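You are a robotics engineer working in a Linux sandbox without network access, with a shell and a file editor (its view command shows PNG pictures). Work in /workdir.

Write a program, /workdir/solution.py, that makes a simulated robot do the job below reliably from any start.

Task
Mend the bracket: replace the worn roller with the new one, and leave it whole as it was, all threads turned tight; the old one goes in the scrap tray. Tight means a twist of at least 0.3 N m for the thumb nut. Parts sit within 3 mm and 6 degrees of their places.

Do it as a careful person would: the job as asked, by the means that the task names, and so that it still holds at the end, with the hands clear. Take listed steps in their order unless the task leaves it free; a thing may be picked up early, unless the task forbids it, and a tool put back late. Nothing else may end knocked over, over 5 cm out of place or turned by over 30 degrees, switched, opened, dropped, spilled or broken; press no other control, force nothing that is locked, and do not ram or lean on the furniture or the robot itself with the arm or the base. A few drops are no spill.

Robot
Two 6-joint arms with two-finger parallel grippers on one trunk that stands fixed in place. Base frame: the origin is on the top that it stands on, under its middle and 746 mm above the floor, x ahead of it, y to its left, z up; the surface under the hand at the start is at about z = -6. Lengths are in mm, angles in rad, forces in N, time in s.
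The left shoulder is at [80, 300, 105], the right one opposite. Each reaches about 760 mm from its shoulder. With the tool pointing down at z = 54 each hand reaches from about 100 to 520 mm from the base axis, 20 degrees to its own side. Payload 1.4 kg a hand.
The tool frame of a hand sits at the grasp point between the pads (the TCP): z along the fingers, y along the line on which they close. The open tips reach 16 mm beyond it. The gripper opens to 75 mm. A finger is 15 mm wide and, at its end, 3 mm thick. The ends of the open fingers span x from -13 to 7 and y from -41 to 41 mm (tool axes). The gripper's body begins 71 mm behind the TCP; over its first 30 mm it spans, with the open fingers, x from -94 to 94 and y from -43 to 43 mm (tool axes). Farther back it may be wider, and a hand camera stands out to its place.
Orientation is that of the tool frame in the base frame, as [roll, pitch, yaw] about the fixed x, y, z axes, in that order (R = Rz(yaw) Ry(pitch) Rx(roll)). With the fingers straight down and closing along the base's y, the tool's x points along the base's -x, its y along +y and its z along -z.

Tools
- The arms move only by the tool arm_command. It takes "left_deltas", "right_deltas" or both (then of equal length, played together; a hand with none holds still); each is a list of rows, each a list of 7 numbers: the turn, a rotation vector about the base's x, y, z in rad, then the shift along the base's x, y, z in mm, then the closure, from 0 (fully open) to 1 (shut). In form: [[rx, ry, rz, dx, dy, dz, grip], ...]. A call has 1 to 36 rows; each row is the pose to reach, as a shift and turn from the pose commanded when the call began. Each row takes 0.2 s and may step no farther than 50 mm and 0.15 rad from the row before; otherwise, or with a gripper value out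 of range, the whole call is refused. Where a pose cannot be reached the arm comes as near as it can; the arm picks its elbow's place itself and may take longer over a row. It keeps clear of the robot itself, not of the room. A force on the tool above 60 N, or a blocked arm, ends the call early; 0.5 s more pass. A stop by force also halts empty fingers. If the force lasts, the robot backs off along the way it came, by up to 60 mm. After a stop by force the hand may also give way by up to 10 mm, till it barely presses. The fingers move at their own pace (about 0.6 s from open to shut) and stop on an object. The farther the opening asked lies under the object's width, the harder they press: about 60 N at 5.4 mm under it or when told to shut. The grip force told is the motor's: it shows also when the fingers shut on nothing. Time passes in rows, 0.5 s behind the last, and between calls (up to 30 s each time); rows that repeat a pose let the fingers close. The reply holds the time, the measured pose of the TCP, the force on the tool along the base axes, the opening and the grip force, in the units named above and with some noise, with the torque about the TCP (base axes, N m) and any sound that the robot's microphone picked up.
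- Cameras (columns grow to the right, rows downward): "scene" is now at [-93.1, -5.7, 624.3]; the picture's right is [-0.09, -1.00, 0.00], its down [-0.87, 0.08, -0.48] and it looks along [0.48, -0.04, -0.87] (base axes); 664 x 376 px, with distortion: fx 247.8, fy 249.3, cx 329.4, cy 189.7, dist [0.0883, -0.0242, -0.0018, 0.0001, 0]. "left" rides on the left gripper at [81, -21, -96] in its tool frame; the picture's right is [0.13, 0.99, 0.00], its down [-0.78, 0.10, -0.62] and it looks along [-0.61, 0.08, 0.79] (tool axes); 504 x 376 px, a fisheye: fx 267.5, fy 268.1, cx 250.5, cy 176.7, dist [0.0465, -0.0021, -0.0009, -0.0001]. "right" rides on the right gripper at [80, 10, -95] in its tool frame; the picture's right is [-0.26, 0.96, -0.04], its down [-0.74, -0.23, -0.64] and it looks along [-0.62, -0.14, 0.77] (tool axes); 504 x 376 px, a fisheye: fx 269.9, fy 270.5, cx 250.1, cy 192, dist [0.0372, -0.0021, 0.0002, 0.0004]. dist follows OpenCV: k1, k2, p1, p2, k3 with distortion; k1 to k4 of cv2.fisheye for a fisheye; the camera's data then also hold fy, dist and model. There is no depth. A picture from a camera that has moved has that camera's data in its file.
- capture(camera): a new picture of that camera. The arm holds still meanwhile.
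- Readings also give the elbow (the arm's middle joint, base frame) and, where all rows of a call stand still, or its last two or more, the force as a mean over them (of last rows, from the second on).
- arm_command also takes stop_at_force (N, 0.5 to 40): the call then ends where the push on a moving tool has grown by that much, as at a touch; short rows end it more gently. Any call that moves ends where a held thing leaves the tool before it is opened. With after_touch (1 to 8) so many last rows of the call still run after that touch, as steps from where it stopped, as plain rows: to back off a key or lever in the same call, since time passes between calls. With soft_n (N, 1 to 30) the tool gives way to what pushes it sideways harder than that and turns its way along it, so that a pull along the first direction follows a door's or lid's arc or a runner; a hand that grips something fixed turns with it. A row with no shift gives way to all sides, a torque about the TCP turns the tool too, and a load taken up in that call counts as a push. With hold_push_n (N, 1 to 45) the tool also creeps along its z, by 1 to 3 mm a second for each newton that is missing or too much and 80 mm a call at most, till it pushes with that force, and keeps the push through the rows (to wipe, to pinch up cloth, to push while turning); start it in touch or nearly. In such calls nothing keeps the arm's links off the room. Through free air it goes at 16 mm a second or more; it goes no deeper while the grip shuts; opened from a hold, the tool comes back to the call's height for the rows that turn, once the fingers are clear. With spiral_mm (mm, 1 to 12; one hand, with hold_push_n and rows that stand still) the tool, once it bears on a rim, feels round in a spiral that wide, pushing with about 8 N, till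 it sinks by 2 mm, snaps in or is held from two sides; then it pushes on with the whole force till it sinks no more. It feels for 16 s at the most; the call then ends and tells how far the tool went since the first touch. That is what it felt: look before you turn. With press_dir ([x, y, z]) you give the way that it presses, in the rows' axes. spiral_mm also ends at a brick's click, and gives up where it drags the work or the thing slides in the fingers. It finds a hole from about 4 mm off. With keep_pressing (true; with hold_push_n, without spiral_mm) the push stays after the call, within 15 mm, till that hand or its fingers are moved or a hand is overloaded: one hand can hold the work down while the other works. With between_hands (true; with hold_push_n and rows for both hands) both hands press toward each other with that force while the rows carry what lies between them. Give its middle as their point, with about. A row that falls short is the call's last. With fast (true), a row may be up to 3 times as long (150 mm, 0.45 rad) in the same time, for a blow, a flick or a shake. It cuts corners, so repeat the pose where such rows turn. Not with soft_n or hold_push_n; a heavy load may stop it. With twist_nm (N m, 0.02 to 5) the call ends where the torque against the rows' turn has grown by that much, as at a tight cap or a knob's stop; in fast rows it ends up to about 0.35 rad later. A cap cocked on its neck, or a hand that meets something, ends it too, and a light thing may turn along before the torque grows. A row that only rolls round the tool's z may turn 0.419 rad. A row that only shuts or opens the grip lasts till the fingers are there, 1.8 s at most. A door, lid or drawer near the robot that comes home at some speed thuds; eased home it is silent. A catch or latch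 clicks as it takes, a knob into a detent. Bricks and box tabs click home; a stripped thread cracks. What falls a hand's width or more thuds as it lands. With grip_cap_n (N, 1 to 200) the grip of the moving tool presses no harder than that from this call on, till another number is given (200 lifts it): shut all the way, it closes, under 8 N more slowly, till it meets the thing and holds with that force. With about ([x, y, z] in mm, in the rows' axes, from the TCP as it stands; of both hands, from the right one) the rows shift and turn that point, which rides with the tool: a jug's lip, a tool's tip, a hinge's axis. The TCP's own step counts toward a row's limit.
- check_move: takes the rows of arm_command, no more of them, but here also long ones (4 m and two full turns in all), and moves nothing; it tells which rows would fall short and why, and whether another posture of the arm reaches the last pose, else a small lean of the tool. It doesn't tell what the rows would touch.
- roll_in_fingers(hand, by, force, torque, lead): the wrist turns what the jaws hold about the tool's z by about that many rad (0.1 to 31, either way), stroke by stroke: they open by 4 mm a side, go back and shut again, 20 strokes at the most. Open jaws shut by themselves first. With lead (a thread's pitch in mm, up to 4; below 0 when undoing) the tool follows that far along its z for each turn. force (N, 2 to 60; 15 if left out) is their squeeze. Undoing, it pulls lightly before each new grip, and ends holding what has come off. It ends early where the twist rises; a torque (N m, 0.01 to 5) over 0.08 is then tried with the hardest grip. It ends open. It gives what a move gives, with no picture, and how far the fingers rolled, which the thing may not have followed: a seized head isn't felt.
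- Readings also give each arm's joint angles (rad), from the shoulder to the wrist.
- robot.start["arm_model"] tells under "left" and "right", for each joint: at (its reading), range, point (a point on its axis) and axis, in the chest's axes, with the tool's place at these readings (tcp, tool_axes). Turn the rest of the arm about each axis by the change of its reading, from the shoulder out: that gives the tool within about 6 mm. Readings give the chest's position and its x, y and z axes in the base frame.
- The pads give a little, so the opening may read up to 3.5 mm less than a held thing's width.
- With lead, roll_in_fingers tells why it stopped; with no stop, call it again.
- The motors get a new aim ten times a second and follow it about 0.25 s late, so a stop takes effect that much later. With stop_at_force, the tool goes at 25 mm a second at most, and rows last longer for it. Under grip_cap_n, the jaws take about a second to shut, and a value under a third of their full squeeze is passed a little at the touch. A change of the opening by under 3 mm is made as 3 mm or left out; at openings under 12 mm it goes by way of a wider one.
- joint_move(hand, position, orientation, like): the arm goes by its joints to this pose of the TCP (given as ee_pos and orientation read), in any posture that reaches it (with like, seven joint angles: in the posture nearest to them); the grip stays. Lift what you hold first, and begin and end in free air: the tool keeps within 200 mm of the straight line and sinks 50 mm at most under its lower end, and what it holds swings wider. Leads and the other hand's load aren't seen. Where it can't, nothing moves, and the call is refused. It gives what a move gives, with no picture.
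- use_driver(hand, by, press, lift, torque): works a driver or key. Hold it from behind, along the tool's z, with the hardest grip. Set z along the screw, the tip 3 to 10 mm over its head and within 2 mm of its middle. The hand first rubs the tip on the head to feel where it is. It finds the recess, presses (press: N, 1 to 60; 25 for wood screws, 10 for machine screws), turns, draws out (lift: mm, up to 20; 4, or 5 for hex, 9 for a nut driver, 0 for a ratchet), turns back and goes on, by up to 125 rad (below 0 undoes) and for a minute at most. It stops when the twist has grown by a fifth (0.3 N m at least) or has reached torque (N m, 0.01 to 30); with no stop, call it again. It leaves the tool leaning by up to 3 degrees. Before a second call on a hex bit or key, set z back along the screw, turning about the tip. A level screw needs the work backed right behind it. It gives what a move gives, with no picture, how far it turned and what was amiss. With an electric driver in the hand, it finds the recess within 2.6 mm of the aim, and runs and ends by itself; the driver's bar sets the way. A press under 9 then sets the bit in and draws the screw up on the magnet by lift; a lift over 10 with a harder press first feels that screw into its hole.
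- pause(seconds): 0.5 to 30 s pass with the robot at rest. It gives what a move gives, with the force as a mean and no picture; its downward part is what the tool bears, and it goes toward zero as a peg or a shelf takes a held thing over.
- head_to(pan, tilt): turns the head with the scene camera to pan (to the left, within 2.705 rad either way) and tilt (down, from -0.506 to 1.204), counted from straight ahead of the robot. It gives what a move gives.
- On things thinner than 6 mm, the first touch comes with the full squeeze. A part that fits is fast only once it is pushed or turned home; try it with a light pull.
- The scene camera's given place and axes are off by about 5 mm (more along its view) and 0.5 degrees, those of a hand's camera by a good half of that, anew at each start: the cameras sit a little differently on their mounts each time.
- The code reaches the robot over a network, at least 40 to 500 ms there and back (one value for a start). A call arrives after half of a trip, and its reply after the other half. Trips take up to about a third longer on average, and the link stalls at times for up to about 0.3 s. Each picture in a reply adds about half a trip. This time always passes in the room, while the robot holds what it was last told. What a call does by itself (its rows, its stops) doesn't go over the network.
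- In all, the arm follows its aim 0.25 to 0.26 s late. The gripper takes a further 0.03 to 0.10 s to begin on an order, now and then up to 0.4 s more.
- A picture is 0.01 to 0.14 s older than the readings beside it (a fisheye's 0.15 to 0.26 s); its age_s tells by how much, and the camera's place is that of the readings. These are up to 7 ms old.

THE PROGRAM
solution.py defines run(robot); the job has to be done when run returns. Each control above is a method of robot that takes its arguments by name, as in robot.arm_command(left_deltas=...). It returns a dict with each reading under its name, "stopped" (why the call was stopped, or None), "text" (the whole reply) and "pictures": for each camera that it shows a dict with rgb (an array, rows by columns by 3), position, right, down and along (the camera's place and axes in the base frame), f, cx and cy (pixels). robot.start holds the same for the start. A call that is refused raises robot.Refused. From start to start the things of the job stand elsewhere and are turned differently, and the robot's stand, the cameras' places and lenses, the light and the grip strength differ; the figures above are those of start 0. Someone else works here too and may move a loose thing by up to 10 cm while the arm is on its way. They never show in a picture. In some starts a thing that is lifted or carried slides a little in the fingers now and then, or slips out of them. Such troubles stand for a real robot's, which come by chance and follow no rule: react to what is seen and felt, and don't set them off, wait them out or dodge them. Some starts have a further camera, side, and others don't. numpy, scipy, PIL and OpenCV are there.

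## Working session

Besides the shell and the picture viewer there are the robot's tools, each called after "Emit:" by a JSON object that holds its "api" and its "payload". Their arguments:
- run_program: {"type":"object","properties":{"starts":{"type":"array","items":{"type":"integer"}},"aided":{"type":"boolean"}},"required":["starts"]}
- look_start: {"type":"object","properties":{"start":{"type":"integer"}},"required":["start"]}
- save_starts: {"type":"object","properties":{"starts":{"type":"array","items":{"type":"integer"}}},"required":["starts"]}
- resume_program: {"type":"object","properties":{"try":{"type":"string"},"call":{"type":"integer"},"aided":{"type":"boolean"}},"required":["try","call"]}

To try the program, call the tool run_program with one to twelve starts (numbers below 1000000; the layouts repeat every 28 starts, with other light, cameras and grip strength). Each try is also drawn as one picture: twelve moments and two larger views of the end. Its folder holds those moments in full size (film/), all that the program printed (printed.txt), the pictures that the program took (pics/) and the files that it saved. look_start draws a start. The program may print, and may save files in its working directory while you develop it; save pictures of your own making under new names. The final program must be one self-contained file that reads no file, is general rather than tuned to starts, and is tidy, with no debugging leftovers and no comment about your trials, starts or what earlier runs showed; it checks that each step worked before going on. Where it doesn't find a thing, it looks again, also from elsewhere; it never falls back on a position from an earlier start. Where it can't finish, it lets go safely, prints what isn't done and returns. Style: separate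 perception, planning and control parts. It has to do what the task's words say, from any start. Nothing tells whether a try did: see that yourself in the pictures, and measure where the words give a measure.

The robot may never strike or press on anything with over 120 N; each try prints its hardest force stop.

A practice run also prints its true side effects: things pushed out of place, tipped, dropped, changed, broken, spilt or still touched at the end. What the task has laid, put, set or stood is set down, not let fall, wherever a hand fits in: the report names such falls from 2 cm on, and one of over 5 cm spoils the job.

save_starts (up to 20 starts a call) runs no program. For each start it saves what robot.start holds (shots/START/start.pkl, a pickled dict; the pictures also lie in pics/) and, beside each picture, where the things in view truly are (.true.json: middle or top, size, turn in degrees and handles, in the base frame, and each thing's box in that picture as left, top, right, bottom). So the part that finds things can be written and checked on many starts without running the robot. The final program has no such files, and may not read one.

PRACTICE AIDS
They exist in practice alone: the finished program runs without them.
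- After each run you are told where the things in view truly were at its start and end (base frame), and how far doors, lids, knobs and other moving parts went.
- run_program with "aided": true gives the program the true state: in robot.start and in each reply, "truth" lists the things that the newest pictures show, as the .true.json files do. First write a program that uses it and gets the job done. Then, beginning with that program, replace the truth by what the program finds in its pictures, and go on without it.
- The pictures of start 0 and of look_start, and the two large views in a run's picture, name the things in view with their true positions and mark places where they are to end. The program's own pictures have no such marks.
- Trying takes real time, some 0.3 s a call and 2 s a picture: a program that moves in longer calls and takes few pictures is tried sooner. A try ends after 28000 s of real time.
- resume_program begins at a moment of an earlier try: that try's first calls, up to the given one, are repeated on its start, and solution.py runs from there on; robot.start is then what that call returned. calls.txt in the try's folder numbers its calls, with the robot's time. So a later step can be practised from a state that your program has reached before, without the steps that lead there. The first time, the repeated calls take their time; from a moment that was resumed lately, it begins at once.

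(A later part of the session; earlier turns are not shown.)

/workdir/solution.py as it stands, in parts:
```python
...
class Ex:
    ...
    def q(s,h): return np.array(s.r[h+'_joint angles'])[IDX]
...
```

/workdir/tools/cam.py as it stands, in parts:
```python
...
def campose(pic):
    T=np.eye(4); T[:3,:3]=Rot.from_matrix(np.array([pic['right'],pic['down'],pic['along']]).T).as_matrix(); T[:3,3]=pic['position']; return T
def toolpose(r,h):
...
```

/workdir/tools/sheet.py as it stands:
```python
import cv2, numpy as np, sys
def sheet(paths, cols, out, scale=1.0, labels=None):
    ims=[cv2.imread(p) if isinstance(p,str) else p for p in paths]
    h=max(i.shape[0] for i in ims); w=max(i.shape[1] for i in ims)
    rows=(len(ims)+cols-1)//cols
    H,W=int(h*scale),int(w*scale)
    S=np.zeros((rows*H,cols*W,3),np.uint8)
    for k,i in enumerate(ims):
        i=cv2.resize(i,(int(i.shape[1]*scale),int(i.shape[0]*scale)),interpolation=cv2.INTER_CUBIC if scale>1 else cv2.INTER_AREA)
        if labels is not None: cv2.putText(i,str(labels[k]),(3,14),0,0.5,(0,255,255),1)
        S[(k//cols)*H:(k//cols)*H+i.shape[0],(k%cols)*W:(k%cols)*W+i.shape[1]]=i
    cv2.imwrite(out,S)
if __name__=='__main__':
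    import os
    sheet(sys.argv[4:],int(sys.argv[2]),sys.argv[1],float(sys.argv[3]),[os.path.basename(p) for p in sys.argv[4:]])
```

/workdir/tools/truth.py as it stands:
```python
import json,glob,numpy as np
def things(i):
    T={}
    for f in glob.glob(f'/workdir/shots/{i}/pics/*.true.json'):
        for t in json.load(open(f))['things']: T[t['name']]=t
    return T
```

```bash
mkdir -p /workdir/src; cd /workdir; cat > src/a_geometry.py <<'EOF'
"""Replaces the worn roller of a dryer roller bracket.

Lengths are in mm and angles in rad. The world frame lies close to the robot's base frame, with the
table top at z = 0. Poses are 4 x 4 matrices.
"""
import cv2
import numpy as np
from scipy import ndimage
from scipy.spatial.transform import Rotation

# ======================================================================================
# Geometry
# ======================================================================================

UP = np.array([0.0, 0.0, 1.0])
norm = np.linalg.norm
inv = np.linalg.inv


class Trouble(Exception):
    """A step has not worked."""


def wrap(angle):
    return (angle + np.pi) % (2 * np.pi) - np.pi


def bearing(vector):
    return np.arctan2(vector[1], vector[0])


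def along(angle):
    return np.array([np.cos(angle), np.sin(angle), 0.0])


def rotation(vector):
    return cv2.Rodrigues(np.asarray(vector, float))[0]


def pose_of(shift=(0, 0, 0), turn=(0, 0, 0)):
    pose = np.eye(4)
    pose[:3, :3], pose[:3, 3] = rotation(turn), shift
    return pose


def flat_pose(x, y, yaw=0.0, z=0.0):
    return pose_of((x, y, z), (0, 0, yaw))


def nudge(six):
    return pose_of(six[:3], six[3:])


def six_of(pose):
    return np.r_[pose[:3, 3], Rotation.from_matrix(pose[:3, :3]).as_rotvec()]


def apply(pose, points):
    return np.asarray(points, float) @ pose[:3, :3].T + pose[:3, 3]


def raised(pose, height):
    return pose_of(UP * height) @ pose


def tilt_of(pose):
    return np.arccos(np.clip(pose[2, 2], -1, 1))


def jacobian(function, x, step=1e-5):
    here = function(x)
    return np.stack([(function(x + step * e) - here) / step for e in np.eye(len(x))], -1)


def spread(*sigmas):
    return np.diag(np.square(np.array(sigmas, float)))


EOF
cat > src/b_shapes.py <<'EOF'
# ======================================================================================
# Perception: the shapes of the things, at their nominal size
# ======================================================================================

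# The way in which the colour changes from just outside an outline to just inside it.
RED, GREEN, BLUE = (1, -0.6, -0.4), (-0.7, 1, -0.3), (-0.8, -0.2, 1)
YELLOW, LIGHT, DARK = (0.55, 0.45, -1), (0.45, 0.55, 0.7), (-0.58, -0.58, -0.58)
EITHER = (0, 0, 0)


class Solid:
    """An upright profile of (radius, height) pairs, swept round a point or a core rectangle.

    With a single pair it is a flat mark. Without a tint it only hides what lies behind it.
    """

    def __init__(self, profile, tint, at=(0, 0), core=(0, 0), gap=3.0):
        self.profile, self.tint = np.array(profile, float), tint
        self.at, self.core = np.array(at, float), np.array(core, float)
        self.is_mark = len(profile) == 1
        self.radius = self.profile[:, 0].max()
        steps = max(3, round(self.radius * np.pi / 2 / gap)) if self.radius > 0 else 0
        angles = (np.arange(4 * steps) + 0.5) * np.pi / 2 / max(steps, 1)
        normals = [(np.cos(a), np.sin(a)) for a in angles]
        corners = [np.sign(n) for n in normals]
        for axis, order in ((0, 1), (1, -1)):
            count = round(self.core[axis] / gap * 1.2)
            for side in (1, -1):
                corners += [((2 * k + 1) / count - 1, side)[::order] for k in range(count)]
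                normals += [(0, side)[::order]] * count
        self.corners = np.array(corners)
        self.normals = np.c_[normals, np.zeros(len(normals))]

    def outline(self, eye):
        """Edge points with their tangents and outward ways, and which of them the eye sees."""
        out = self.normals
        foot = np.c_[self.corners * self.core + self.at, np.zeros(len(out))]
        rise = np.diff(self.profile, axis=0)
        faces = np.vstack([[0, -1], rise[:, ::-1] * [1, -1] / norm(rise, axis=1)[:, None], [0, 1]])
        pieces = []
        for (radius, height), below, above in zip(self.profile, faces, faces[1:]):
            points = foot + radius * out + height * UP
            sight = np.c_[((eye - points) * out).sum(1), eye[2] - points[:, 2]]
            seen = sight[:, 1] > 0 if self.is_mark else (sight @ below) * (sight @ above) < 0
            slant = (1, 0) if self.is_mark else below + above
            pieces.append((points, np.cross(UP, out), slant[0] * out + slant[1] * UP, seen))
        if not self.core.any():
            toward = eye[:2] - self.at
            for (radius, height), (wider, higher) in zip(self.profile, rise):
                cosine = (radius + wider * (eye[2] - height) / higher) / max(norm(toward), 1e-6)
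                share = np.array([[0.2], [0.5], [0.8]])
                for side in (1, -1):
                    way = along(bearing(toward) + side * np.arccos(np.clip(cosine, -1, 1)))
                    slope = way * wider + UP * higher
                    points = np.r_[self.at, height] + way * radius + share * slope
                    pieces.append((points, np.tile(slope / higher, (3, 1)), np.tile(way, (3, 1)),
                                   np.full(3, abs(cosine) < 0.9 and higher > 4)))
        return [np.concatenate(column) for column in zip(*pieces)]

    def hides(self, eye, points, margin=0.8):
        """Which of the points lie behind this solid."""
        sight = eye - points
        climb = np.where(np.abs(sight[:, 2]) < 1e-6, 1e-6, sight[:, 2])
        ends = np.sort(np.clip((self.profile[[0, -1], 1:] - points[:, 2]) / climb, 0.003, 1), axis=0)
        shares = ends[0] + np.linspace(0, 1, 9)[:, None] * (ends[1] - ends[0])
        off = points[:, :2] + shares[..., None] * sight[:, :2] - self.at
        distance = norm(np.maximum(np.abs(off) - self.core, 0), axis=2).min(0)
        return (distance < self.radius + margin) & (ends[1] > ends[0])


def drum(radius, low, high, bevel=0.0):
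    if not bevel:
        return [(radius, low), (radius, high)]
    return [(radius - bevel, low), (radius, low + bevel), (radius, high - bevel), (radius - bevel, high)]


def hole(radius, height, tint, at=(0, 0)):
    return Solid([(radius, height)], -np.array(tint), at, gap=1.8)


EOF
cat > src/c_parts.py <<'EOF'
POST_X = 95.0
POST_TOP = 109.0
PLATE_TOP = 14.9

PLATE = [Solid([(0, PLATE_TOP)], EITHER, core=(149.9, 59.9)),
         Solid([(0, PLATE_TOP)], EITHER, (0, -41.9), core=(50.2, 8.2))]
PLATE += [hole(3.4, PLATE_TOP, LIGHT, (x, y)) for x in (-138.4, 138.4) for y in (-42, 42)]
PLATE += [Solid(drum(5, PLATE_TOP, POST_TOP), None, (x, 0)) for x in (-POST_X, POST_X)]

SHAPES = dict(
    roller=[Solid(drum(27.7, 0, 24, 2), BLUE)],
    worn=[Solid(drum(27.7, 0, 24, 2), DARK)],
    ring=[Solid(drum(14.7, 0, 8), YELLOW)],
    spacer=[Solid(drum(11, 0, 12), LIGHT)],
    brace=[Solid(drum(10.8, 0, 9.6), DARK, core=(100.9, 3.9))],
    idler=[Solid(drum(10, 0, 8), None, (-58, 0), core=(41, 3)), hole(3.45, 8, YELLOW, (-58, 0)),
           Solid(drum(21.05, 8.8, 31), LIGHT, (-15.9, 0)), Solid(drum(6.05, 31, 32.4), DARK, (-15.9, 0), gap=2)],
    bush=[Solid(drum(11.6, 0, 9), GREEN)],
    nut=[Solid(drum(14.65, 6.2, 20, 1), RED), hole(3.85, 20, RED)])
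EOF
cat > src/d_photo.py <<'EOF'
# ======================================================================================
# Perception: pictures
# ======================================================================================

class Lens:
    """Maps between points in a camera's frame and its pixels."""

    def __init__(self, picture):
        self.focal = np.array([picture["f"], picture.get("fy", picture["f"])], float)
        self.centre = np.array([picture["cx"], picture["cy"]], float)
        self.fisheye = picture.get("model") == "fisheye"
        self.k = np.r_[picture.get("dist", []), np.zeros(5)][:5]

    def _bend(self, angle):
        return 1 + angle ** 2 * np.polyval(self.k[3::-1], angle ** 2)

    def project(self, points):
        if self.fisheye:
            off = np.hypot(points[..., 0], points[..., 1]) + 1e-9
            angle = np.arctan2(off, points[..., 2])
            flat = points[..., :2] * (angle * self._bend(np.minimum(angle, 1.3)) / off)[..., None]
        else:
            k1, k2, p1, p2, k3 = self.k
            x, y = np.moveaxis(points[..., :2] / np.maximum(points[..., 2:], 1.0), -1, 0)
            r2 = np.minimum(x * x + y * y, 2.6)
            gain = 1 + r2 * (k1 + r2 * (k2 + r2 * k3)) + 2 * (p1 * y + p2 * x).clip(-0.1, 0.1)
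            flat = np.stack([x * gain + p2 * r2, y * gain + p1 * r2], -1)
        return flat * self.focal + self.centre

    def rays(self, pixels):
        flat = (np.asarray(pixels, float) - self.centre) / self.focal
        if self.fisheye:
            angle = off = norm(flat, axis=-1, keepdims=True) + 1e-9
            for _ in range(8):
                angle = off / self._bend(angle)
            return np.concatenate([flat * np.sin(angle) / off, np.cos(angle)], -1)
        rays = np.concatenate([flat, np.ones_like(flat[..., :1])], -1)
        for _ in range(12):
            rays[..., :2] -= 0.8 * (self.project(rays) - pixels) / self.focal
        return rays / norm(rays, axis=-1, keepdims=True)


def stated_pose(picture):
    pose = pose_of(picture["position"])
    axes = np.array([picture["right"], picture["down"], picture["along"]]).T
    pose[:3, :3] = Rotation.from_matrix(axes).as_matrix()
    return pose


class Match:
    """How a model lies on a picture: its offset from the guess, how firmly, and how well."""

    def __init__(self, offset, information, pull, fitting):
        self.offset, self.information, self.pull = offset, information, pull
        self.count = len(fitting)
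        self.quality = fitting.sum() / max(self.count, 12)


class Photo:
    """A picture and the pose of its camera. A model is a list of (solids, world pose) pairs."""

    def __init__(self, picture, camera):
        self.lens, self.camera = Lens(picture), camera
        self.rgb = cv2.GaussianBlur(np.asarray(picture["rgb"], np.float32), (0, 0), 0.5)
        self.blocked = np.ones(self.rgb.shape[:2], np.uint8)
        self.blocked[5:-5, 5:-5] = 0

    def pixels(self, points):
        return self.lens.project(apply(inv(self.camera), points))

    def on_level(self, pixels, height):
        """Where the rays through these pixels cross a level plane."""
        rays = self.lens.rays(pixels) @ self.camera[:3, :3].T
        return self.camera[:3, 3] + rays * (height - self.camera[2, 3]) / np.minimum(rays[..., 2:], -1e-3)

    def block(self, corners, margin=4):
        """Leaves out what a convex piece of the robot covers."""
        share = np.linspace(0, 1, 5)[:, None, None, None]
        points = (corners[:, None] * share + corners[None] * (1 - share)).reshape(-1, 3)
        hull = cv2.convexHull(self.pixels(points).clip(-3000, 3000).round().astype(np.int32))
        cv2.fillConvexPoly(self.blocked, hull, 1)
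        cv2.polylines(self.blocked, [hull], True, 1, 2 * margin)

    @staticmethod
    def pick(image, pixels):
        column, row = np.moveaxis(pixels.round().astype(int), -1, 0)
        return image[row.clip(0, image.shape[0] - 1), column.clip(0, image.shape[1] - 1)]

    def shows(self, points):
        return self.pick(self.blocked, self.pixels(points)) == 0

    def unhidden(self, points, model, size, owners=None):
        """Which of the points neither the robot nor a solid of the model hides."""
        clear, number = self.shows(points), 0
        for solids, pose in model:
            back = inv(pose)
            eye = apply(back, self.camera[:3, 3]) / size
            local = apply(back, points) / size
            for solid in solids:
                asked = clear if owners is None else clear & (owners != number)
                if not solid.is_mark:
                    clear[np.flatnonzero(asked)[solid.hides(eye, local[asked])]] = False
                number += 1
        return clear

    def edges(self, model, size, others=()):
        """The model's visible edge points, with their outward normals in the picture and tints."""
        columns = []
        for solids, pose in model:
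            eye = apply(inv(pose), self.camera[:3, 3]) / size
            for solid in solids:
                points, tangents, outward, seen = solid.outline(eye)
                seen = seen & (solid.tint is not None)
                tint = EITHER if solid.tint is None else solid.tint
                columns.append((apply(pose, points[seen] * size), tangents[seen] @ pose[:3, :3].T,
                                outward[seen] @ pose[:3, :3].T, np.tile(tint, (seen.sum(), 1)),
                                np.full(seen.sum(), len(columns))))
        points, tangents, outward, tints, owners = (np.concatenate(c) for c in zip(*columns))
        keep = self.unhidden(points, list(model) + list(others), size, owners)
        points, pixels = points[keep], self.pixels(points[keep])
        normals = self.normals(points, tangents[keep])
        sense = (normals * (self.pixels(points + 0.1 * outward[keep]) - pixels)).sum(1)
        return points, normals * np.sign(sense)[:, None], tints[keep]

    def normals(self, points, tangents):
        way = self.pixels(points + 0.1 * tangents) - self.pixels(points)
        return way[:, ::-1] * [1, -1] / (norm(way, axis=1, keepdims=True) + 1e-12)

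    @staticmethod
    def contrast(change, tints):
        return np.where(tints.any(-1), (change * tints).sum(-1), norm(change, axis=-1))

    def snap(self, pixels, normals, tints, reach):
        """The likeliest edge along each normal, and a weight from 0 to 1 for it."""
        steps = np.arange(-reach - 1.5, reach + 1.6, 0.5)
        profile = 0
        for side in (-1, 0, 1):
            line = (pixels + side * normals[:, ::-1] * [1, -1])[:, None] + normals[:, None] * steps[:, None]
            profile = profile + cv2.remap(self.rgb, line.astype(np.float32), None, cv2.INTER_CUBIC,
                                          borderMode=cv2.BORDER_REPLICATE) / 3
        response = self.contrast((profile[:, :-4] - profile[:, 4:]) / 2, tints[:, None])
        before, peak, after, steps = response[:, :-2], response[:, 1:-1], response[:, 2:], steps[3:-3]
        merit = np.sqrt(np.abs(peak)) * np.exp(-(steps / reach) ** 2)
        merit *= (peak >= before) & (peak > after) & (peak > 3.5)
        best = np.arange(len(pixels)), merit.argmax(1)
        found = merit[best] > 0
        between = 0.25 * (before - after)[best] / np.minimum((before - 2 * peak + after)[best], -1e-6)
        shift = (steps[best[1]] + between) * found
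        return pixels + normals * shift[:, None], np.minimum(peak[best] / 12, 1) * found

    def slopes(self, points, frame):
        """How the points' pixels move with the six small motions of the frame."""
        return jacobian(lambda six: self.pixels(apply(frame @ nudge(six) @ inv(frame), points)), np.zeros(6))

    def guesses(self, edges_at, frame, doubt, count):
        """A few offsets within the doubt at which the edges lie on the picture's gradients."""
        rows, columns = np.gradient(cv2.GaussianBlur(self.rgb, (0, 0), 2.0), axis=(0, 1))
        gradient = np.stack([columns, rows], -1) * (self.blocked == 0)[..., None, None]
        points, normals, tints = edges_at(np.eye(4))
        random = np.random.default_rng(0)
        some = random.permutation(len(points))[:160]
        local, normals, tints = apply(inv(frame), points[some]), normals[some], tints[some]
        root = np.linalg.cholesky(doubt)
        best = np.zeros((1, 6))
        for width, many in ((1.2, 3000), (0.3, 1200), (0.1, 800)):
            offsets = np.vstack([best, best[np.arange(many) % len(best)]
                                 + random.normal(0, width, (many, 6)) @ root.T])
            turned = Rotation.from_rotvec(offsets[:, 3:]).as_matrix() @ local.T
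            pixels = self.pixels(apply(frame, turned.transpose(0, 2, 1) + offsets[:, None, :3]))
            change = -(self.pick(gradient, pixels) * normals[:, None].astype(np.float32)).sum(-1)
            order = np.argsort(-self.contrast(change, tints).clip(-3, 8).sum(1))[:20]
            best, pixels = offsets[order], pixels[order]
        kept = [0]
        for k in range(1, len(best)):
            if min(np.abs(pixels[k] - pixels[j]).mean() for j in kept) > 2:
                kept.append(k)
        return list(best[kept[:count]])

    def refine(self, edges_at, frame, doubt, offset, reaches):
        prior = inv(doubt)
        for reach in reaches:
            moved = frame @ nudge(offset)
            points, normals, tints = edges_at(moved @ inv(frame))
            if len(points) < 6:
                return Match(offset, np.zeros((6, 6)), np.zeros(6), np.zeros(len(points)))
            pixels = self.pixels(points)
            found, trust = self.snap(pixels, normals, tints, reach)
            slopes = (self.slopes(points, moved) * normals[..., None]).sum(1)
            wanted = ((found - pixels) * normals).sum(1) + slopes @ offset
            variance = 0.15 + 0.001 * len(points)  # neighbouring edge points share their errors
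            for width in (0.6, 0.4, 0.3, 0.3, 0.3):
                miss = wanted - slopes @ offset
                weighted = slopes.T * trust / (1 + (miss / (width * reach)) ** 2) ** 1.5 / variance
                offset = np.linalg.solve(weighted @ slopes + prior, weighted @ wanted)
        return Match(offset, weighted @ slopes, weighted @ wanted, np.sqrt(trust) * (np.abs(miss) < 1.0))

    def match_edges(self, edges_at, frame, doubt, good):
        """Fits edges whose frame is uncertain by the covariance doubt; searches if the fit is not good."""
        best = self.refine(edges_at, frame, doubt, np.zeros(6), (5, 3, 2, 2))
        if best.quality < good and len(edges_at(np.eye(4))[0]) >= 6:
            for offset in self.guesses(edges_at, frame, doubt, 3):
                other = self.refine(edges_at, frame, doubt, offset, (6, 4, 3, 2, 2))
                best = max(best, other, key=lambda match: match.quality)
        return best

    def match(self, model, size, doubt, others=(), good=1.0):
        """Fits a model, moved as one piece about the frame of its first member."""
        def edges_at(motion):
            return self.edges([(solids, motion @ pose) for solids, pose in model], size, others)
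        return self.match_edges(edges_at, model[0][1], doubt, good)


# ======================================================================================
# Perception: the hand in its own camera
# ======================================================================================

TIP = 16.0
FULL_OPENING = 75.0
# Cross sections of a finger in the tool frame: rear and front x, inner and outer y from its pad, z.
FINGER = np.array([(-7.0, 6.06, -0.09, 2.76, 15.95), (-30.1, 5.93, 1.11, 7.6, -10.77),
                   (-59.7, 6.13, 2.65, 21.65, -45.0), (-76.0, 6.2, 3.0, 29.0, -62.0), (-80.0, 6.2, 3.0, 29.0, -75.0)])
PALM = np.array([(x, y, z) for x in (-90, 8) for y in (-70, 70) for z in (-68, -130)], float)


def hand_pieces(opening):
    """The corners of convex pieces that cover the gripper, in the tool frame."""
    return [PALM] + [np.array([(x, side * (opening / 2 + y), cut[4]) for cut in cuts for x in cut[:2] for y in cut[2:4]])
                     for side in (1, -1) for cuts in (FINGER[:2], FINGER[1:])]


def finger_outline(opening):
    """Points and tangents on the outline that the open fingers show to their camera."""
    points, tangents = [], []
    for side in (1, -1):
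        def corner(cut, x, y):
            return np.array([FINGER[cut, x], side * (opening / 2 + FINGER[cut, y]), FINGER[cut, 4]])
        rear = corner(0, 0, 2)
        chain = [rear + 0.8 * (corner(2, 0, 2) - rear), rear, corner(0, 1, 2), corner(0, 1, 3),
                 corner(1, 1, 3), corner(2, 1, 3)]
        for start, end, count in zip(chain, chain[1:], (24, 4, 1, 12, 20)):
            points += [start + (end - start) * (k + 1) / (count + 1) for k in range(count)]
            tangents += [side * (end - start) / norm(end - start)] * count
    return np.array(points), np.array(tangents)


def find_mount(picture, stated, opening):
    """The camera's true pose in the tool frame, from the fingers' outline, and the fit's quality."""
    photo = Photo(picture, stated)
    points, tangents = finger_outline(opening)

    def edges_at(motion):
        moved = apply(motion, points)
        return moved, photo.normals(moved, tangents @ motion[:3, :3].T), np.tile(DARK, (len(points), 1))
    match = photo.match_edges(edges_at, stated, spread(2.5, 2.5, 4, 0.004, 0.004, 0.004), 1.1)
    return stated @ inv(nudge(match.offset)), match.quality


EOF
cat > src/e_calib.py <<'EOF'
# ======================================================================================
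# Perception: where the hands truly are
# ======================================================================================

JOINTS = [0, 1, 3, 4, 5, 6]  # the readings list a fixed joint among the six that move
TABLE_UNDER_BASE = 4.0


class Chain:
    """The kinematics of one arm as its motors tell them."""

    def __init__(self, start, side):
        model, chest = start["arm_model"][side], np.array(start["chest position"])
        self.rest = np.array(model["at"])[JOINTS]
        self.limits = np.array(model["range"])[JOINTS]
        self.pivots = np.array(model["point"])[JOINTS] + chest
        axes = np.array(model["axis"])[JOINTS]
        self.axes = axes / norm(axes, axis=1, keepdims=True)
        self.rest_tool = pose_of(np.array(model["tcp"]) + chest)
        self.rest_tool[:3, :3] = Rotation.from_matrix(np.array(model["tool_axes"]).T).as_matrix()
        self.foot = self.pivots[0] * [1, 1, 0]

    def forward(self, angles):
        """The tool's pose, and the joints' pivots and axes."""
        motion, pivots, axes = np.eye(4), [], []
        for pivot, axis, turn in zip(self.pivots, self.axes, angles - self.rest):
            pivots.append(motion[:3, :3] @ pivot + motion[:3, 3])
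            axes.append(motion[:3, :3] @ axis)
            step = pose_of(turn=axis * turn)
            step[:3, 3] = pivot - step[:3, :3] @ pivot
            motion = motion @ step
        return motion @ self.rest_tool, np.array(pivots), np.array(axes)

    def inverse(self, pose, angles=None):
        """Joint angles for a pose, regardless of their limits; None if it is too far."""
        if angles is None:
            swing = bearing(pose[:3, 3] - self.foot)
            heading = bearing(np.cross(pose[:3, 1], UP))
            angles = self.rest.copy()
            angles[[0, 5]] = np.array([swing, wrap(heading - swing)]) * np.sign(self.axes[[0, 5], 2])
        for _ in range(40):
            tool, pivots, axes = self.forward(angles)
            turn = cv2.Rodrigues(pose[:3, :3] @ tool[:3, :3].T)[0][:, 0]
            miss = np.r_[pose[:3, 3] - tool[:3, 3], 200 * turn]
            if norm(miss) < 0.01:
                return angles
            slopes = np.hstack([np.cross(axes, tool[:3, 3] - pivots), 200 * axes])
            step = np.linalg.solve(slopes @ slopes.T + 10 * np.eye(6), slopes @ miss)
            angles = angles + step * min(1, 0.4 / np.abs(step).max())
        return None

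    def slack(self, angles):
        """How far the nearest joint is from its limit."""
        return np.minimum(angles - self.limits[:, 0], self.limits[:, 1] - angles).min()

    def loads(self, angles):
        """The torque of the arm's own weight on each joint, roughly, in N m."""
        tool, pivots, axes = self.forward(angles)
        centres = np.array([pivots[0], (pivots[1] + pivots[2]) / 2, (pivots[2] + pivots[3]) / 2,
                            pivots[3], pivots[4], pivots[5] + 40 * tool[:3, 2]])
        weights = np.triu(np.tile([0, 12.0, 9.0, 5.0, 4.0, 8.0], (6, 1))) / 1000
        levers = weights @ centres - weights.sum(1)[:, None] * pivots
        return levers[:, 0] * axes[:, 1] - levers[:, 1] * axes[:, 0]


class Calibration:
    """A Kalman filter over each arm's errors, the size of the things and the bracket's place.

    An arm errs by its joints' zeros, their sag under load, the seat of its base, the seat of its
    camera, and the play in its joints, which is new after each move.
    """

    ARM_DOUBT = dict(zero=[0.01, 0.015, 0.015, 0.04, 0.04, 0.04], sag=[1e-5, 0.001, 0.002, 0.003, 0.003, 1e-5],
                     base=[7, 7, 6, 0.015, 0.015, 0.015], mount=[0.15] * 3 + [0.001] * 3,
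                     play=[0.002, 0.0008, 0.001, 0.001, 0.0012, 0.002])
    USUAL_SAG = [0, 0.0006, 0.0015, 0.011, 0.005, 0]

    def __init__(self, start):
        self.chains = {side: Chain(start, side) for side in ("left", "right")}
        self.mounts = {}
        doubts = {(side, name): sigmas for side in self.chains for name, sigmas in self.ARM_DOUBT.items()}
        doubts.update(size=[0.04], bracket=[8, 8, 0.04])
        ends = np.cumsum([len(sigmas) for sigmas in doubts.values()])
        self.slots = {key: np.arange(end - len(doubts[key]), end) for key, end in zip(doubts, ends)}
        self.state = np.zeros(ends[-1])
        self.doubt = spread(*np.concatenate(list(doubts.values())))
        self.state[self.slots["size"]] = 0.96
        for side in self.chains:
            self.state[self.slots[side, "sag"]] = self.USUAL_SAG
            self.state[self.slots[side, "base"][2]] = TABLE_UNDER_BASE

    @property
    def size(self):
        return self.state[self.slots["size"][0]]

    @property
    def bracket(self):
        return flat_pose(*self.state[self.slots["bracket"]])

    def reset(self, key, values, sigmas):
        slot = self.slots[key]
        self.state[slot] = values
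        self.doubt[slot] = self.doubt[:, slot] = 0
        self.doubt[slot, slot] = np.square(sigmas)

    def loosen(self, key, sigmas):
        self.doubt[self.slots[key], self.slots[key]] += np.square(sigmas)

    def arm_moved(self, side):
        self.reset((side, "play"), 0, self.ARM_DOUBT["play"])

    def _errors(self, side, angles, state):
        zero, sag, play = (state[self.slots[side, name]] for name in ("zero", "sag", "play"))
        return zero + play + sag * self.chains[side].loads(angles)

    def tool(self, side, angles, state=None):
        """The tool's true pose at these joint readings."""
        state = self.state if state is None else state
        bent = angles + self._errors(side, angles, state)
        return nudge(state[self.slots[side, "base"]]) @ self.chains[side].forward(bent)[0]

    def camera(self, side, angles, state=None):
        state = self.state if state is None else state
        return self.tool(side, angles, state) @ nudge(state[self.slots[side, "mount"]]) @ self.mounts[side]

    def angles_for(self, side, tool, near=None):
        """The joint readings at which the tool truly has this pose; None if it is too far."""
        bent = self.chains[side].inverse(inv(nudge(self.state[self.slots[side, "base"]])) @ tool, near)
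        if bent is None:
            return None
        angles = bent - self._errors(side, bent, self.state)
        return bent - self._errors(side, angles, self.state)

    def sensitivity(self, side, angles, frame=None):
        """How a frame (by default the bracket's) seems to move in the hand's camera with the state."""
        def seen(state):
            pose = flat_pose(*state[self.slots["bracket"]]) if frame is None else frame
            pose = inv(self.camera(side, angles, state)) @ pose
            pose[:3, 3] *= self.size / state[self.slots["size"][0]]
            return pose
        back = inv(seen(self.state))
        change = jacobian(lambda state: back @ seen(state), self.state)
        return change[[0, 1, 2, 2, 0, 1], [3, 3, 3, 1, 2, 0]]

    def learn(self, sensitivity, match):
        """Takes in a match of the bracket."""
        shared = self.doubt @ sensitivity.T
        gain = shared @ inv(np.eye(6) + match.information @ sensitivity @ shared)
        self.state = self.state + gain @ match.pull
        self.doubt = self.doubt - gain @ match.information @ shared.T
        self.doubt = (self.doubt + self.doubt.T) / 2


EOF
cat > tools/dev.py <<'EOF'
import sys,glob,types,pickle,numpy as np,cv2
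sys.path.insert(0,'/workdir/tools')
from sheet import sheet
np.set_printoptions(precision=2,suppress=True,linewidth=200)
def load(files=None):
    src=''.join(open(f).read() for f in (files or sorted(glob.glob('/workdir/src/*.py'))))
    open('/workdir/view/built.py','w').write(src)
    m=types.ModuleType('built'); sys.modules['built']=m; exec(compile(src,'/workdir/view/built.py','exec'),m.__dict__); return m
def draw(photo,pts=None,z=2,rot=True,col=(0,255,0),im=None):
    if im is None: im=cv2.resize(photo.rgb.clip(0,255).astype(np.uint8)[:,:,::-1],None,fx=z,fy=z,interpolation=cv2.INTER_CUBIC)
    if pts is not None and len(pts):
        for u in photo.pixels(pts): cv2.circle(im,tuple(np.round(((u+0.5)*z-0.5)*8).astype(int)),7,col,-1,cv2.LINE_AA,3)
    return cv2.rotate(im,cv2.ROTATE_180) if rot else im
EOF
cat > tools/t_calib.py <<'EOF'
from dev import *
from truth import things
import time
S=load()
for nn in (0,4,12,25):
    st,log=pickle.load(open(f'runs/004_start{nn}/log.pkl','rb')); Cs=[l for l in log if l[0]=='cap']; h='right'
    cal=S.Calibration(st); pic=st['pictures'][h]; stated=S.inv(cal.chains[h].rest_tool)@S.stated_pose(pic)
    cal.mounts[h],qq=S.find_mount(pic,stated,75); print(nn,'mount',(cal.mounts[h]-stated)[:3,3],qq)
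    t=things(nn)['bracket plate']; cal.state[cal.slots['bracket']]=np.r_[t['centre'][:2],np.radians(t['yaw'])]+[5,-5,.03]
    def model():
        B=cal.bracket; s=cal.size; M=[(S.PLATE,B)]
        for k,x,z in [('worn',-95,23.5),('roller',95,23.5),('brace',0,69),('idler',0,79)]+[(k,x,z) for x in (-95,95) for k,z in (('ring',48),('spacer',56),('bush',87),('nut',96))]: M.append((S.SHAPES[k],B@S.pose_of((x*s,0,z*s))))
        return M
    for l in Cs[:1]+Cs[25:36]:
        t0=time.time(); pic=l[2]; q=cal.chains[h].inverse(S.stated_pose(pic)@S.inv(stated)); cal.arm_moved(h)
        ph=S.Photo(pic,cal.camera(h,q)); T=ph.camera@S.inv(cal.mounts[h])
        for c in S.hand_pieces(75): ph.block(S.apply(T,c))
        H=cal.sensitivity(h,q); before=S.inv(cal.bracket)@cal.tool(h,q); m=ph.match(model(),cal.size,H@cal.doubt@H.T,good=0.6); cal.learn(H,m); after=S.inv(cal.bracket)@cal.tool(h,q)
        print(m.count,round(m.quality,2),S.six_of(S.inv(before)@after)*[1,1,1,57,57,57],round(cal.size,4),round(t['size'][0]/300,4),round(time.time()-t0,2))
EOF
python3 tools/t_calib.py
```

```text
0 mount [-2.   -0.91  4.65] 0.9759632297919529
553 0.93 [-5.03 -9.36 -5.31  2.47 -1.31 -5.2 ] 0.9481 0.95 0.48
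327 0.79 [-0.49 -0.88 -0.48  0.09  0.24 -0.12] 0.9508 0.95 0.09
550 0.87 [-0.66 -0.47 -0.12  0.08 -0.18 -0.08] 0.9498 0.95 0.1
409 0.91 [-0.16  0.08 -0.24 -0.04 -0.06  0.07] 0.9506 0.95 0.09
594 0.92 [-0.33  1.14  0.2  -0.07 -0.04 -0.16] 0.9499 0.95 0.1
552 0.95 [-0.13  0.12 -0.    0.03 -0.07  0.  ] 0.9478 0.95 0.11
485 0.93 [-0.1   0.58  0.03  0.05 -0.04 -0.05] 0.9472 0.95 0.1
504 0.95 [-0.39 -0.37  0.12  0.08 -0.04  0.  ] 0.9481 0.95 0.1
295 0.97 [ 0.43  0.59  0.04 -0.02 -0.06 -0.13] 0.9472 0.95 0.08
484 0.96 [ 0.2  -0.38  0.07 -0.01  0.03  0.16] 0.9475 0.95 0.09
334 0.96 [ 0.07  0.21  0.24  0.04 -0.03 -0.07] 0.9473 0.95 0.08
529 0.89 [ 0.23 -0.25  0.11 -0.02 -0.03  0.11] 0.947 0.95 0.09
4 mount [-1.28  0.05  1.7 ] 0.9918032786885246
551 0.95 [ -1.82 -15.15  -1.45   2.18   1.45  -5.39] 0.9544 0.95 0.44
362 0.88 [-0.9  -0.25 -1.35 -0.05 -0.02 -0.16] 0.9595 0.95 0.08
360 0.92 [ 0.37  0.42 -0.41 -0.09 -0.05 -0.12] 0.9583 0.95 0.08
531 0.95 [ 0.38 -0.27  0.13 -0.03  0.1   0.21] 0.9577 0.95 0.09
489 0.92 [-0.53 -0.7   0.13  0.25 -0.14  0.09] 0.9582 0.95 0.09
446 0.89 [-0.62  0.33  0.11  0.04 -0.07  0.04] 0.9579 0.95 0.08
569 0.93 [-0.55 -0.12 -0.38 -0.02 -0.08  0.04] 0.9577 0.95 0.09
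554 0.94 [ 0.68  0.16  0.07  0.03  0.1  -0.12] 0.9574 0.95 0.09
369 0.85 [ 0.6  -0.01  0.47 -0.13 -0.11  0.14] 0.9567 0.95 0.08
361 0.84 [-0.89  0.19 -0.04 -0.03 -0.07 -0.15] 0.9569 0.95 0.08
378 0.8 [-0.14  0.06  0.18 -0.05 -0.05  0.03] 0.9569 0.95 0.08
318 0.96 [ 0.31  0.62 -0.55 -0.02 -0.11 -0.17] 0.9567 0.95 0.09
12 mount [-3.19 -0.99 -1.35] 0.9798831379798646
546 0.9 [ -5.21 -10.95  -2.21   1.94   0.72  -2.72] 0.9517 0.9633 0.61
431 0.9 [ 0.84  0.73 -3.14 -0.16 -0.19 -0.11] 0.9677 0.9633 0.09
418 0.93 [ 0.05  0.77  0.48 -0.03 -0.09 -0.21] 0.9642 0.9633 0.09
492 0.91 [-0.03 -0.5  -0.1   0.01 -0.02  0.2 ] 0.9634 0.9633 0.09
256 0.88 [ 1.2   0.7  -0.3  -0.06  0.16  0.02] 0.9657 0.9633 0.08
224 0.95 [ 0.87  0.34 -0.2   0.    0.16  0.06] 0.966 0.9633 0.08
443 0.81 [-0.05  0.13 -0.26  0.01 -0.05  0.01] 0.9664 0.9633 0.09
562 0.93 [ 0.23 -0.23 -0.23  0.08  0.02  0.05] 0.9664 0.9633 0.11
578 0.94 [ 0.05  1.16  0.01 -0.01 -0.06 -0.23] 0.9651 0.9633 0.1
430 0.89 [-0.02 -0.38 -0.17 -0.03 -0.09  0.07] 0.9653 0.9633 0.09
302 0.96 [ 0.1   0.7   0.11 -0.05 -0.04 -0.12] 0.9651 0.9633 0.08
463 0.92 [-0.25  0.01 -0.2  -0.04 -0.07  0.01] 0.9653 0.9633 0.09
25 mount [-0.82 -2.89 -3.24] 0.981200465283481
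504 0.92 [ -3.87 -10.14  -3.39   1.09   0.51  -1.61] 0.9431 0.9533 0.42
351 0.77 [ 1.71  1.6  -3.75 -0.06 -0.12  0.03] 0.9582 0.9533 0.08
379 0.93 [-0.63 -1.12  0.61  0.27  0.24 -0.05] 0.958 0.9533 0.08
338 0.88 [-0.82  0.38 -0.46  0.08 -0.12 -0.2 ] 0.9579 0.9533 0.08
358 0.78 [ 0.33  0.31 -0.43 -0.03  0.05  0.05] 0.9593 0.9533 0.08
229 0.85 [ 0.05  0.1  -0.14  0.01  0.14 -0.04] 0.9601 0.9533 0.08
383 0.89 [-0.5   0.48 -0.16 -0.01 -0.05 -0.17] 0.9606 0.9533 0.09
456 0.81 [ 0.29  0.1   0.56 -0.04 -0.03  0.04] 0.9591 0.9533 0.09
520 0.97 [-0.    0.43  0.28  0.01  0.1  -0.18] 0.959 0.9533 0.09
397 0.92 [-0.56  0.15 -0.02  0.01 -0.06  0.04] 0.9594 0.9533 0.08
539 0.94 [ 0.05 -0.26  0.09  0.08  0.06  0.03] 0.9597 0.9533 0.09
377 0.84 [-0.61  0.09 -0.35  0.05 -0.08 -0.18] 0.9598 0.9533 0.09
```

```bash
cd /workdir; cat > src/m_arm.py <<'EOF'
# ======================================================================================
# Control: one arm
# ======================================================================================

POINTING_DOWN = np.diag([-1.0, 1.0, -1.0, 1.0])
TO_TIPS = pose_of((0, 0, TIP))
JOINT_MARGIN = 0.025


def hand_pose(tips, heading, lean=0.0):
    """The tool's pose with its fingertips at a point, facing a heading, the fingers tipped ahead by lean."""
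    return flat_pose(tips[0], tips[1], heading, tips[2]) @ pose_of(turn=(0, -lean, 0)) @ POINTING_DOWN @ inv(TO_TIPS)


def tips_of(tool):
    return tool[:3, 3] + TIP * tool[:3, 2]


def heading_of(tool):
    return bearing(np.cross(tool[:3, 1], UP))


class Arm:
    """Moves one arm by joint readings and keeps track of what it was last told."""

    ROW_SHIFT, ROW_TURN, ROWS = 40.0, 0.14, 36

    def __init__(self, robot, side, calibration):
        self.robot, self.side, self.calibration = robot, side, calibration
        self.chain = calibration.chains[side]
        self.asked_opening = FULL_OPENING
        self._read(robot.start)
        self.aim = self.angles
        self.stated_mount = inv(self.chain.rest_tool) @ stated_pose(robot.start["pictures"][side])

    def _read(self, reply):
        def reading(name):
            return reply[f"{self.side}_{name}"]
        pose = pose_of(reading("ee_pos"), Rotation.from_euler("xyz", reading("orientation")).as_rotvec())
        coarse = np.array(reading("joint angles"))[JOINTS]
        fine = self.chain.inverse(pose, coarse)
        self.angles = coarse if fine is None else fine
        self.opening, self.squeeze = reading("opening"), reading("grip_force")
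        self.force, self.torque = np.array(reading("ft_force")), np.array(reading("torque"))
        self.reply = reply

    @property
    def tool(self):
        return self.calibration.tool(self.side, self.angles)

    def picture(self):
        picture = self.robot.capture(camera=self.side)["pictures"][self.side]
        self.angles = self.chain.inverse(stated_pose(picture) @ inv(self.stated_mount), self.angles)
        return picture

    def play(self, stops, opening=None, pace=1.0, **options):
        """Goes through a list of joint readings, a row or more for each. Tells why it was cut short, if so."""
        if opening is not None:
            self.asked_opening = float(np.clip(opening, 0, FULL_OPENING))
        steps, last = [], self.aim
        for angles in stops:
            count = 1
            while True:
                between = np.linspace(last, angles, count + 1)
                poses = [self.chain.forward(a)[0] for a in between]
                moves = np.array([six_of(inv(a) @ b) for a, b in zip(poses, poses[1:])])
                need = max(norm(moves[:, :3], axis=1).max() / self.ROW_SHIFT,
                           norm(moves[:, 3:], axis=1).max() / self.ROW_TURN) / pace
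                if need <= 1:
                    break
                count = max(count + 1, int(count * need))
            steps += list(between[1:])
            last = angles
        for first in range(0, len(steps), self.ROWS):
            cut = self._call(steps[first:first + self.ROWS], options)
            if cut:
                return cut
        return None

    def _call(self, steps, options):
        origin = self.chain.forward(self.aim)[0]
        rows = []
        for angles in steps:
            pose = self.chain.forward(angles)[0]
            turn = Rotation.from_matrix(pose[:3, :3] @ origin[:3, :3].T).as_rotvec()
            rows.append(np.r_[turn, (pose - origin)[:3, 3], 1 - self.asked_opening / FULL_OPENING].tolist())
        reply = self.robot.arm_command(**{f"{self.side}_deltas": rows}, **options)
        self._read(reply)
        self.calibration.arm_moved(self.side)
        cut = reply["stopped"] or ("out of reach" if "out of reach" in reply["text"] else None)
        self.aim = self.angles if cut else steps[-1]
        return cut

    def reach(self, tool, pivot=None):
        """Joint readings for a true tool pose, leant outward about the pivot as far as the wrist needs."""
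        pivot = tips_of(tool) if pivot is None else pivot
        axis = np.cross(along(bearing(pivot - self.chain.foot)), UP)
        lean, angles = 0.0, None
        while lean < 1.3:
            leant = pose_of(pivot, axis * lean) @ pose_of(-pivot) @ tool
            angles = self.calibration.angles_for(self.side, leant, angles)
            excess = 0.3 if angles is None else angles[3] - self.chain.limits[3, 1] + JOINT_MARGIN
            if excess < 0.003:
                return angles
            lean += excess / 3
        raise Trouble("a pose is out of the arm's reach")

    def line(self, goal, step=10.0, start=None):
        start = self.tool if start is None else start
        way = six_of(inv(start) @ goal)
        count = int(max(norm(way[:3]) / step, norm(way[3:]) / 0.1)) + 1
        return [self.reach(start @ nudge(way * (k + 1) / count)) for k in range(count)]

    def arc(self, start, goal):
        """A way round the arm's foot that keeps the wrist's roll within its range."""
        def polar(tool):
            tips = tips_of(tool) - self.chain.foot
            swing, heading = bearing(tips), heading_of(tool)
            upright = hand_pose(tips, heading)[:3, :3]
            slant = rotation(-UP * swing) @ cv2.Rodrigues(tool[:3, :3] @ upright.T)[0][:, 0]
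            return np.r_[norm(tips[:2]), swing, tips[2], wrap(heading - swing), slant]
        first, last = polar(start), polar(goal)
        change = np.abs(last - first)
        count = int(max(norm(change[:3] * [1, max(first[0], last[0]), 1]) / 30,
                        norm([last[1] + last[3] - first[1] - first[3], *change[4:]]) / 0.125)) + 1
        stops = []
        for radius, swing, height, roll, *slant in np.linspace(first, last, count + 1)[1:]:
            tips = self.chain.foot + along(swing) * radius + UP * height
            stops.append(self.reach(pose_of(tips, rotation(UP * swing) @ slant) @ hand_pose((0, 0, 0), swing + roll)))
        return stops

    def travel(self, goal, height=140.0, opening=None):
        start = self.tool
        up = raised(start, max(0, height - tips_of(start)[2]))
        over = raised(goal, max(0, height - tips_of(goal)[2]))
        stops = self.line(up, 25) + self.arc(up, over) + self.line(goal, 25, over)
        return self.play(stops + stops[-1:], opening)


EOF
cat > tools/rec.py <<'EOF'


# ---- development only: records every call for replay
import pickle as _pickle, time as _time, traceback as _tb
class _Rec:
    def __init__(s,robot): s._r=robot; s.start=robot.start; s.Refused=robot.Refused; s.log=[]; s.truth=robot.start.get('truth')
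    def __getattr__(s,name):
        def call(**kw):
            t=_time.time(); r=getattr(s._r,name)(**kw); q=dict(r); s.truth=r.get('truth',s.truth)
            q['pictures']={k:{**p,'rgb':cv2.imencode('.png',p['rgb'])[1]} for k,p in r.get('pictures',{}).items()}
            s.log.append((name,kw,q,_time.time()-t))
            ex=[l for l in r['text'].split('\n') if not l.startswith(('left_','right_','time','chest','head','taken')) and 'joints allow' not in l]
            if ex or r['stopped']: print('   #',len(s.log),r['stopped'],ex)
            return r
        return call
_run=run
def run(robot):
    np.set_printoptions(precision=2,suppress=True,linewidth=200)
    R=_Rec(robot); t=_time.time()
    try: _run(R)
    except Exception: print(_tb.format_exc())
    finally:
        _pickle.dump((robot.start,R.log),open('log.pkl','wb')); print('real',round(_time.time()-t),'in calls',round(sum(l[3] for l in R.log)),'cpu',round(_time.process_time()))
EOF
cat > tools/exp2.py <<'EOF'
class X:
    def __init__(s,robot):
        s.robot=robot; st=robot.start; s.cal=cal=Calibration(st); s.arms={h:Arm(robot,h,cal) for h in ('left','right')}
        for h,a in s.arms.items(): cal.mounts[h],q=find_mount(st['pictures'][h],a.stated_mount,75)
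        t=[t for t in st['truth'] if t['name']=='bracket plate'][0]; cal.state[cal.slots['bracket']]=np.r_[t['centre'][:2],np.radians(t['yaw'])]
        s.on={'worn':('worn',-95,23.5),'roller':('roller',95,23.5),'brace':('brace',0,69),'idler':('idler',0,79)}
        for p,x in (('A',-95),('B',95)):
            for k,z in (('ring',48),('spacer',56),('bush',87),('nut',96)): s.on[k+p]=(k,x,z)
        s.views=[]
    def model(s):
        B=s.cal.bracket; z=s.cal.size
        return [(PLATE,B)]+[(SHAPES[k],B@pose_of((x*z,0,h*z))) for k,x,h in s.on.values()]
    def look(s,a,tag='',learn=True):
        cal=s.cal; h=a.side; pic=a.picture(); ph=Photo(pic,cal.camera(h,a.angles))
        for c in hand_pieces(a.opening): ph.block(apply(a.tool,c))
        H=cal.sensitivity(h,a.angles); m=ph.match(s.model(),cal.size,H@cal.doubt@H.T,good=0.7)
        if learn and m.quality>0.55 and m.count>60: cal.learn(H,m)
        print('look',len(s.views),tag,m.count,round(m.quality,2),m.offset*[1,1,1,57,57,57],cal.state[cal.slots['bracket']]*[1,1,57.3],round(cal.size,4))
        s.views.append(dict(tag=tag,pic=pic,camera=cal.camera(h,a.angles),tool=a.tool,bracket=cal.bracket,size=cal.size,on=dict(s.on),opening=a.opening,truth=s.robot.truth,side=h))
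    def tr(s,name):
        return [(t['centre'],t['yaw'],t['tilt']) for t in s.robot.truth if t['name']==name]
    def P(s,x,z,y=0): return apply(s.cal.bracket,np.array([x,y,z])*s.cal.size)
    def st(s,a,tag):
        T=inv(s.cal.bracket)@a.tool
        print(tag,'tips',tips_of(T)/s.cal.size,'lag',(a.angles-a.aim)*1000,'F',a.force,'T',a.torque,'open',a.opening,a.squeeze)
def run(robot):
    x=X(robot); a=x.arms['right']; cal=x.cal
    try:
        az=bearing(x.P(0,0)-a.chain.foot)
        for px,z,rel in ((0,145,0),(70,150,-0.8),(60,135,0.6),(-70,150,1.0),(-80,135,-0.5)):
            a.travel(hand_pose(x.P(px,z),az+rel),130); x.look(a,'cal')
        def park(k): return a.chain.foot+along(az+[-.5,-.25,0,.25,.5,.75,-.75,-1.0,1.0][k])*150
        def setdown(k,z,name,heading=None,at=None):
            p=park(k) if at is None else at; hd=bearing(p-a.chain.foot) if heading is None else heading
            a.travel(hand_pose(p+UP*(z+20),hd)); x.look(a,'held '+name)
            a.play(a.line(hand_pose(p+UP*(z-1),hd),5)); x.st(a,'down'); a.play([a.aim],a.opening+12)
            a.play(a.line(hand_pose(p+UP*(z+35),hd),15)); x.look(a,'table '+name)
        for k,(p,px) in enumerate((('A',-95),('B',95))):
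            azp=bearing(x.P(px,0)-a.chain.foot); z=103.0; del x.on['nut'+p]
            a.travel(hand_pose(x.P(px,128),azp-1.2),125,44); x.look(a,'nut')
            for n in range(30):
                def at(rel,z): return a.reach(hand_pose(x.P(px,z),azp+rel))
                a.play([at(-1.2,z)]*2,44,pace=0.25); x.st(a,'pre')
                a.play([a.aim],0,grip_cap_n=40 if n==0 else 15); x.st(a,'grip')
                if n==0:
                    for d in (.03,.06,.09,.12,.15): a.play([at(-1.2+d,z)]); x.st(a,'  t')
                a.play([at(r,z+2*(r+1.2)/2.4) for r in np.linspace(-1.2 if n else -1.05,1.2,19)[1:]]); x.st(a,'turned')
                z1=tips_of(a.tool)[2]
                a.play([at(1.2,z+7)]); x.st(a,'pull'); x.look(a,'stroke'); print(n,x.tr('thumb nut'),x.tr('bracket plate'))
                if tips_of(a.tool)[2]-z1>3: break
                zn=[c[2] for c,_,_ in x.tr('thumb nut') if norm(np.array(c[:2])-x.P(px,0)[:2])<40][0]
                z=103+(zn-[t for t in robot.truth if t['name']=='bracket plate'][0]['foot_top_z'][0])/cal.size-106
                a.play([at(1.2,z)]); a.play([a.aim],44); a.play([at(r,z) for r in np.linspace(1.2,-1.2,19)[1:]])
            setdown(k,z-96-(z-103),'nut')
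        def take(name,px,z,w,hd=None,force=15):
            hd=bearing(x.P(px,0)-a.chain.foot) if hd is None else hd
            a.travel(hand_pose(x.P(px,125),hd),130,w+14); x.look(a,'before '+name)
            a.play(a.line(hand_pose(x.P(px,z),hd),10)); x.st(a,'pre'); x.look(a,'at '+name); del x.on[name]
            a.play([a.aim],0,grip_cap_n=force); x.st(a,'grip')
            a.play(a.line(hand_pose(x.P(px,z+12),hd),4)); x.st(a,'lift')
            a.play(a.line(hand_pose(x.P(px,135),hd),8)); x.st(a,'up'); x.look(a,'up '+name); print(x.tr('bracket plate'))
            return hd
        def tour(tag):
            for px,z,rel in ((-85,125,-.3),(-85,125,1.0),(0,140,0),(85,125,0.8),(85,125,-0.7)):
                a.travel(hand_pose(x.P(px,z),az+rel),120,75); x.look(a,tag)
        take('bushA',-95,89.5,23); setdown(2,2.5,'bush')
        take('bushB',95,89.5,23); setdown(3,2.5,'bush'); tour('bare idler')
        toA=bearing(x.P(-95,0)-x.P(0,0))
        take('idler',-52,81,26,toA,30); print(x.tr('idler arm')); setdown(0,2,'idler',toA,x.P(-70,0,150)); tour('bare brace')
        take('brace',0,71,30,toA,40); print(x.tr('axle brace')); setdown(0,2,'brace',toA,x.P(110,0,140)); tour('bare spacer')
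        take('spacerA',-95,59.5,22); setdown(4,3.5,'spacer'); tour('bare ring')
        take('ringA',-95,50.3,29); setdown(5,2.3,'ring'); tour('bare worn')
        take('worn',-95,35,55); setdown(8,11,'worn'); tour('bare post')
    finally:
        import pickle; pickle.dump(x.views,open('views.pkl','wb'))
EOF
cat src/*.py tools/exp2.py tools/rec.py > solution.py
```

```text
(no output)
```

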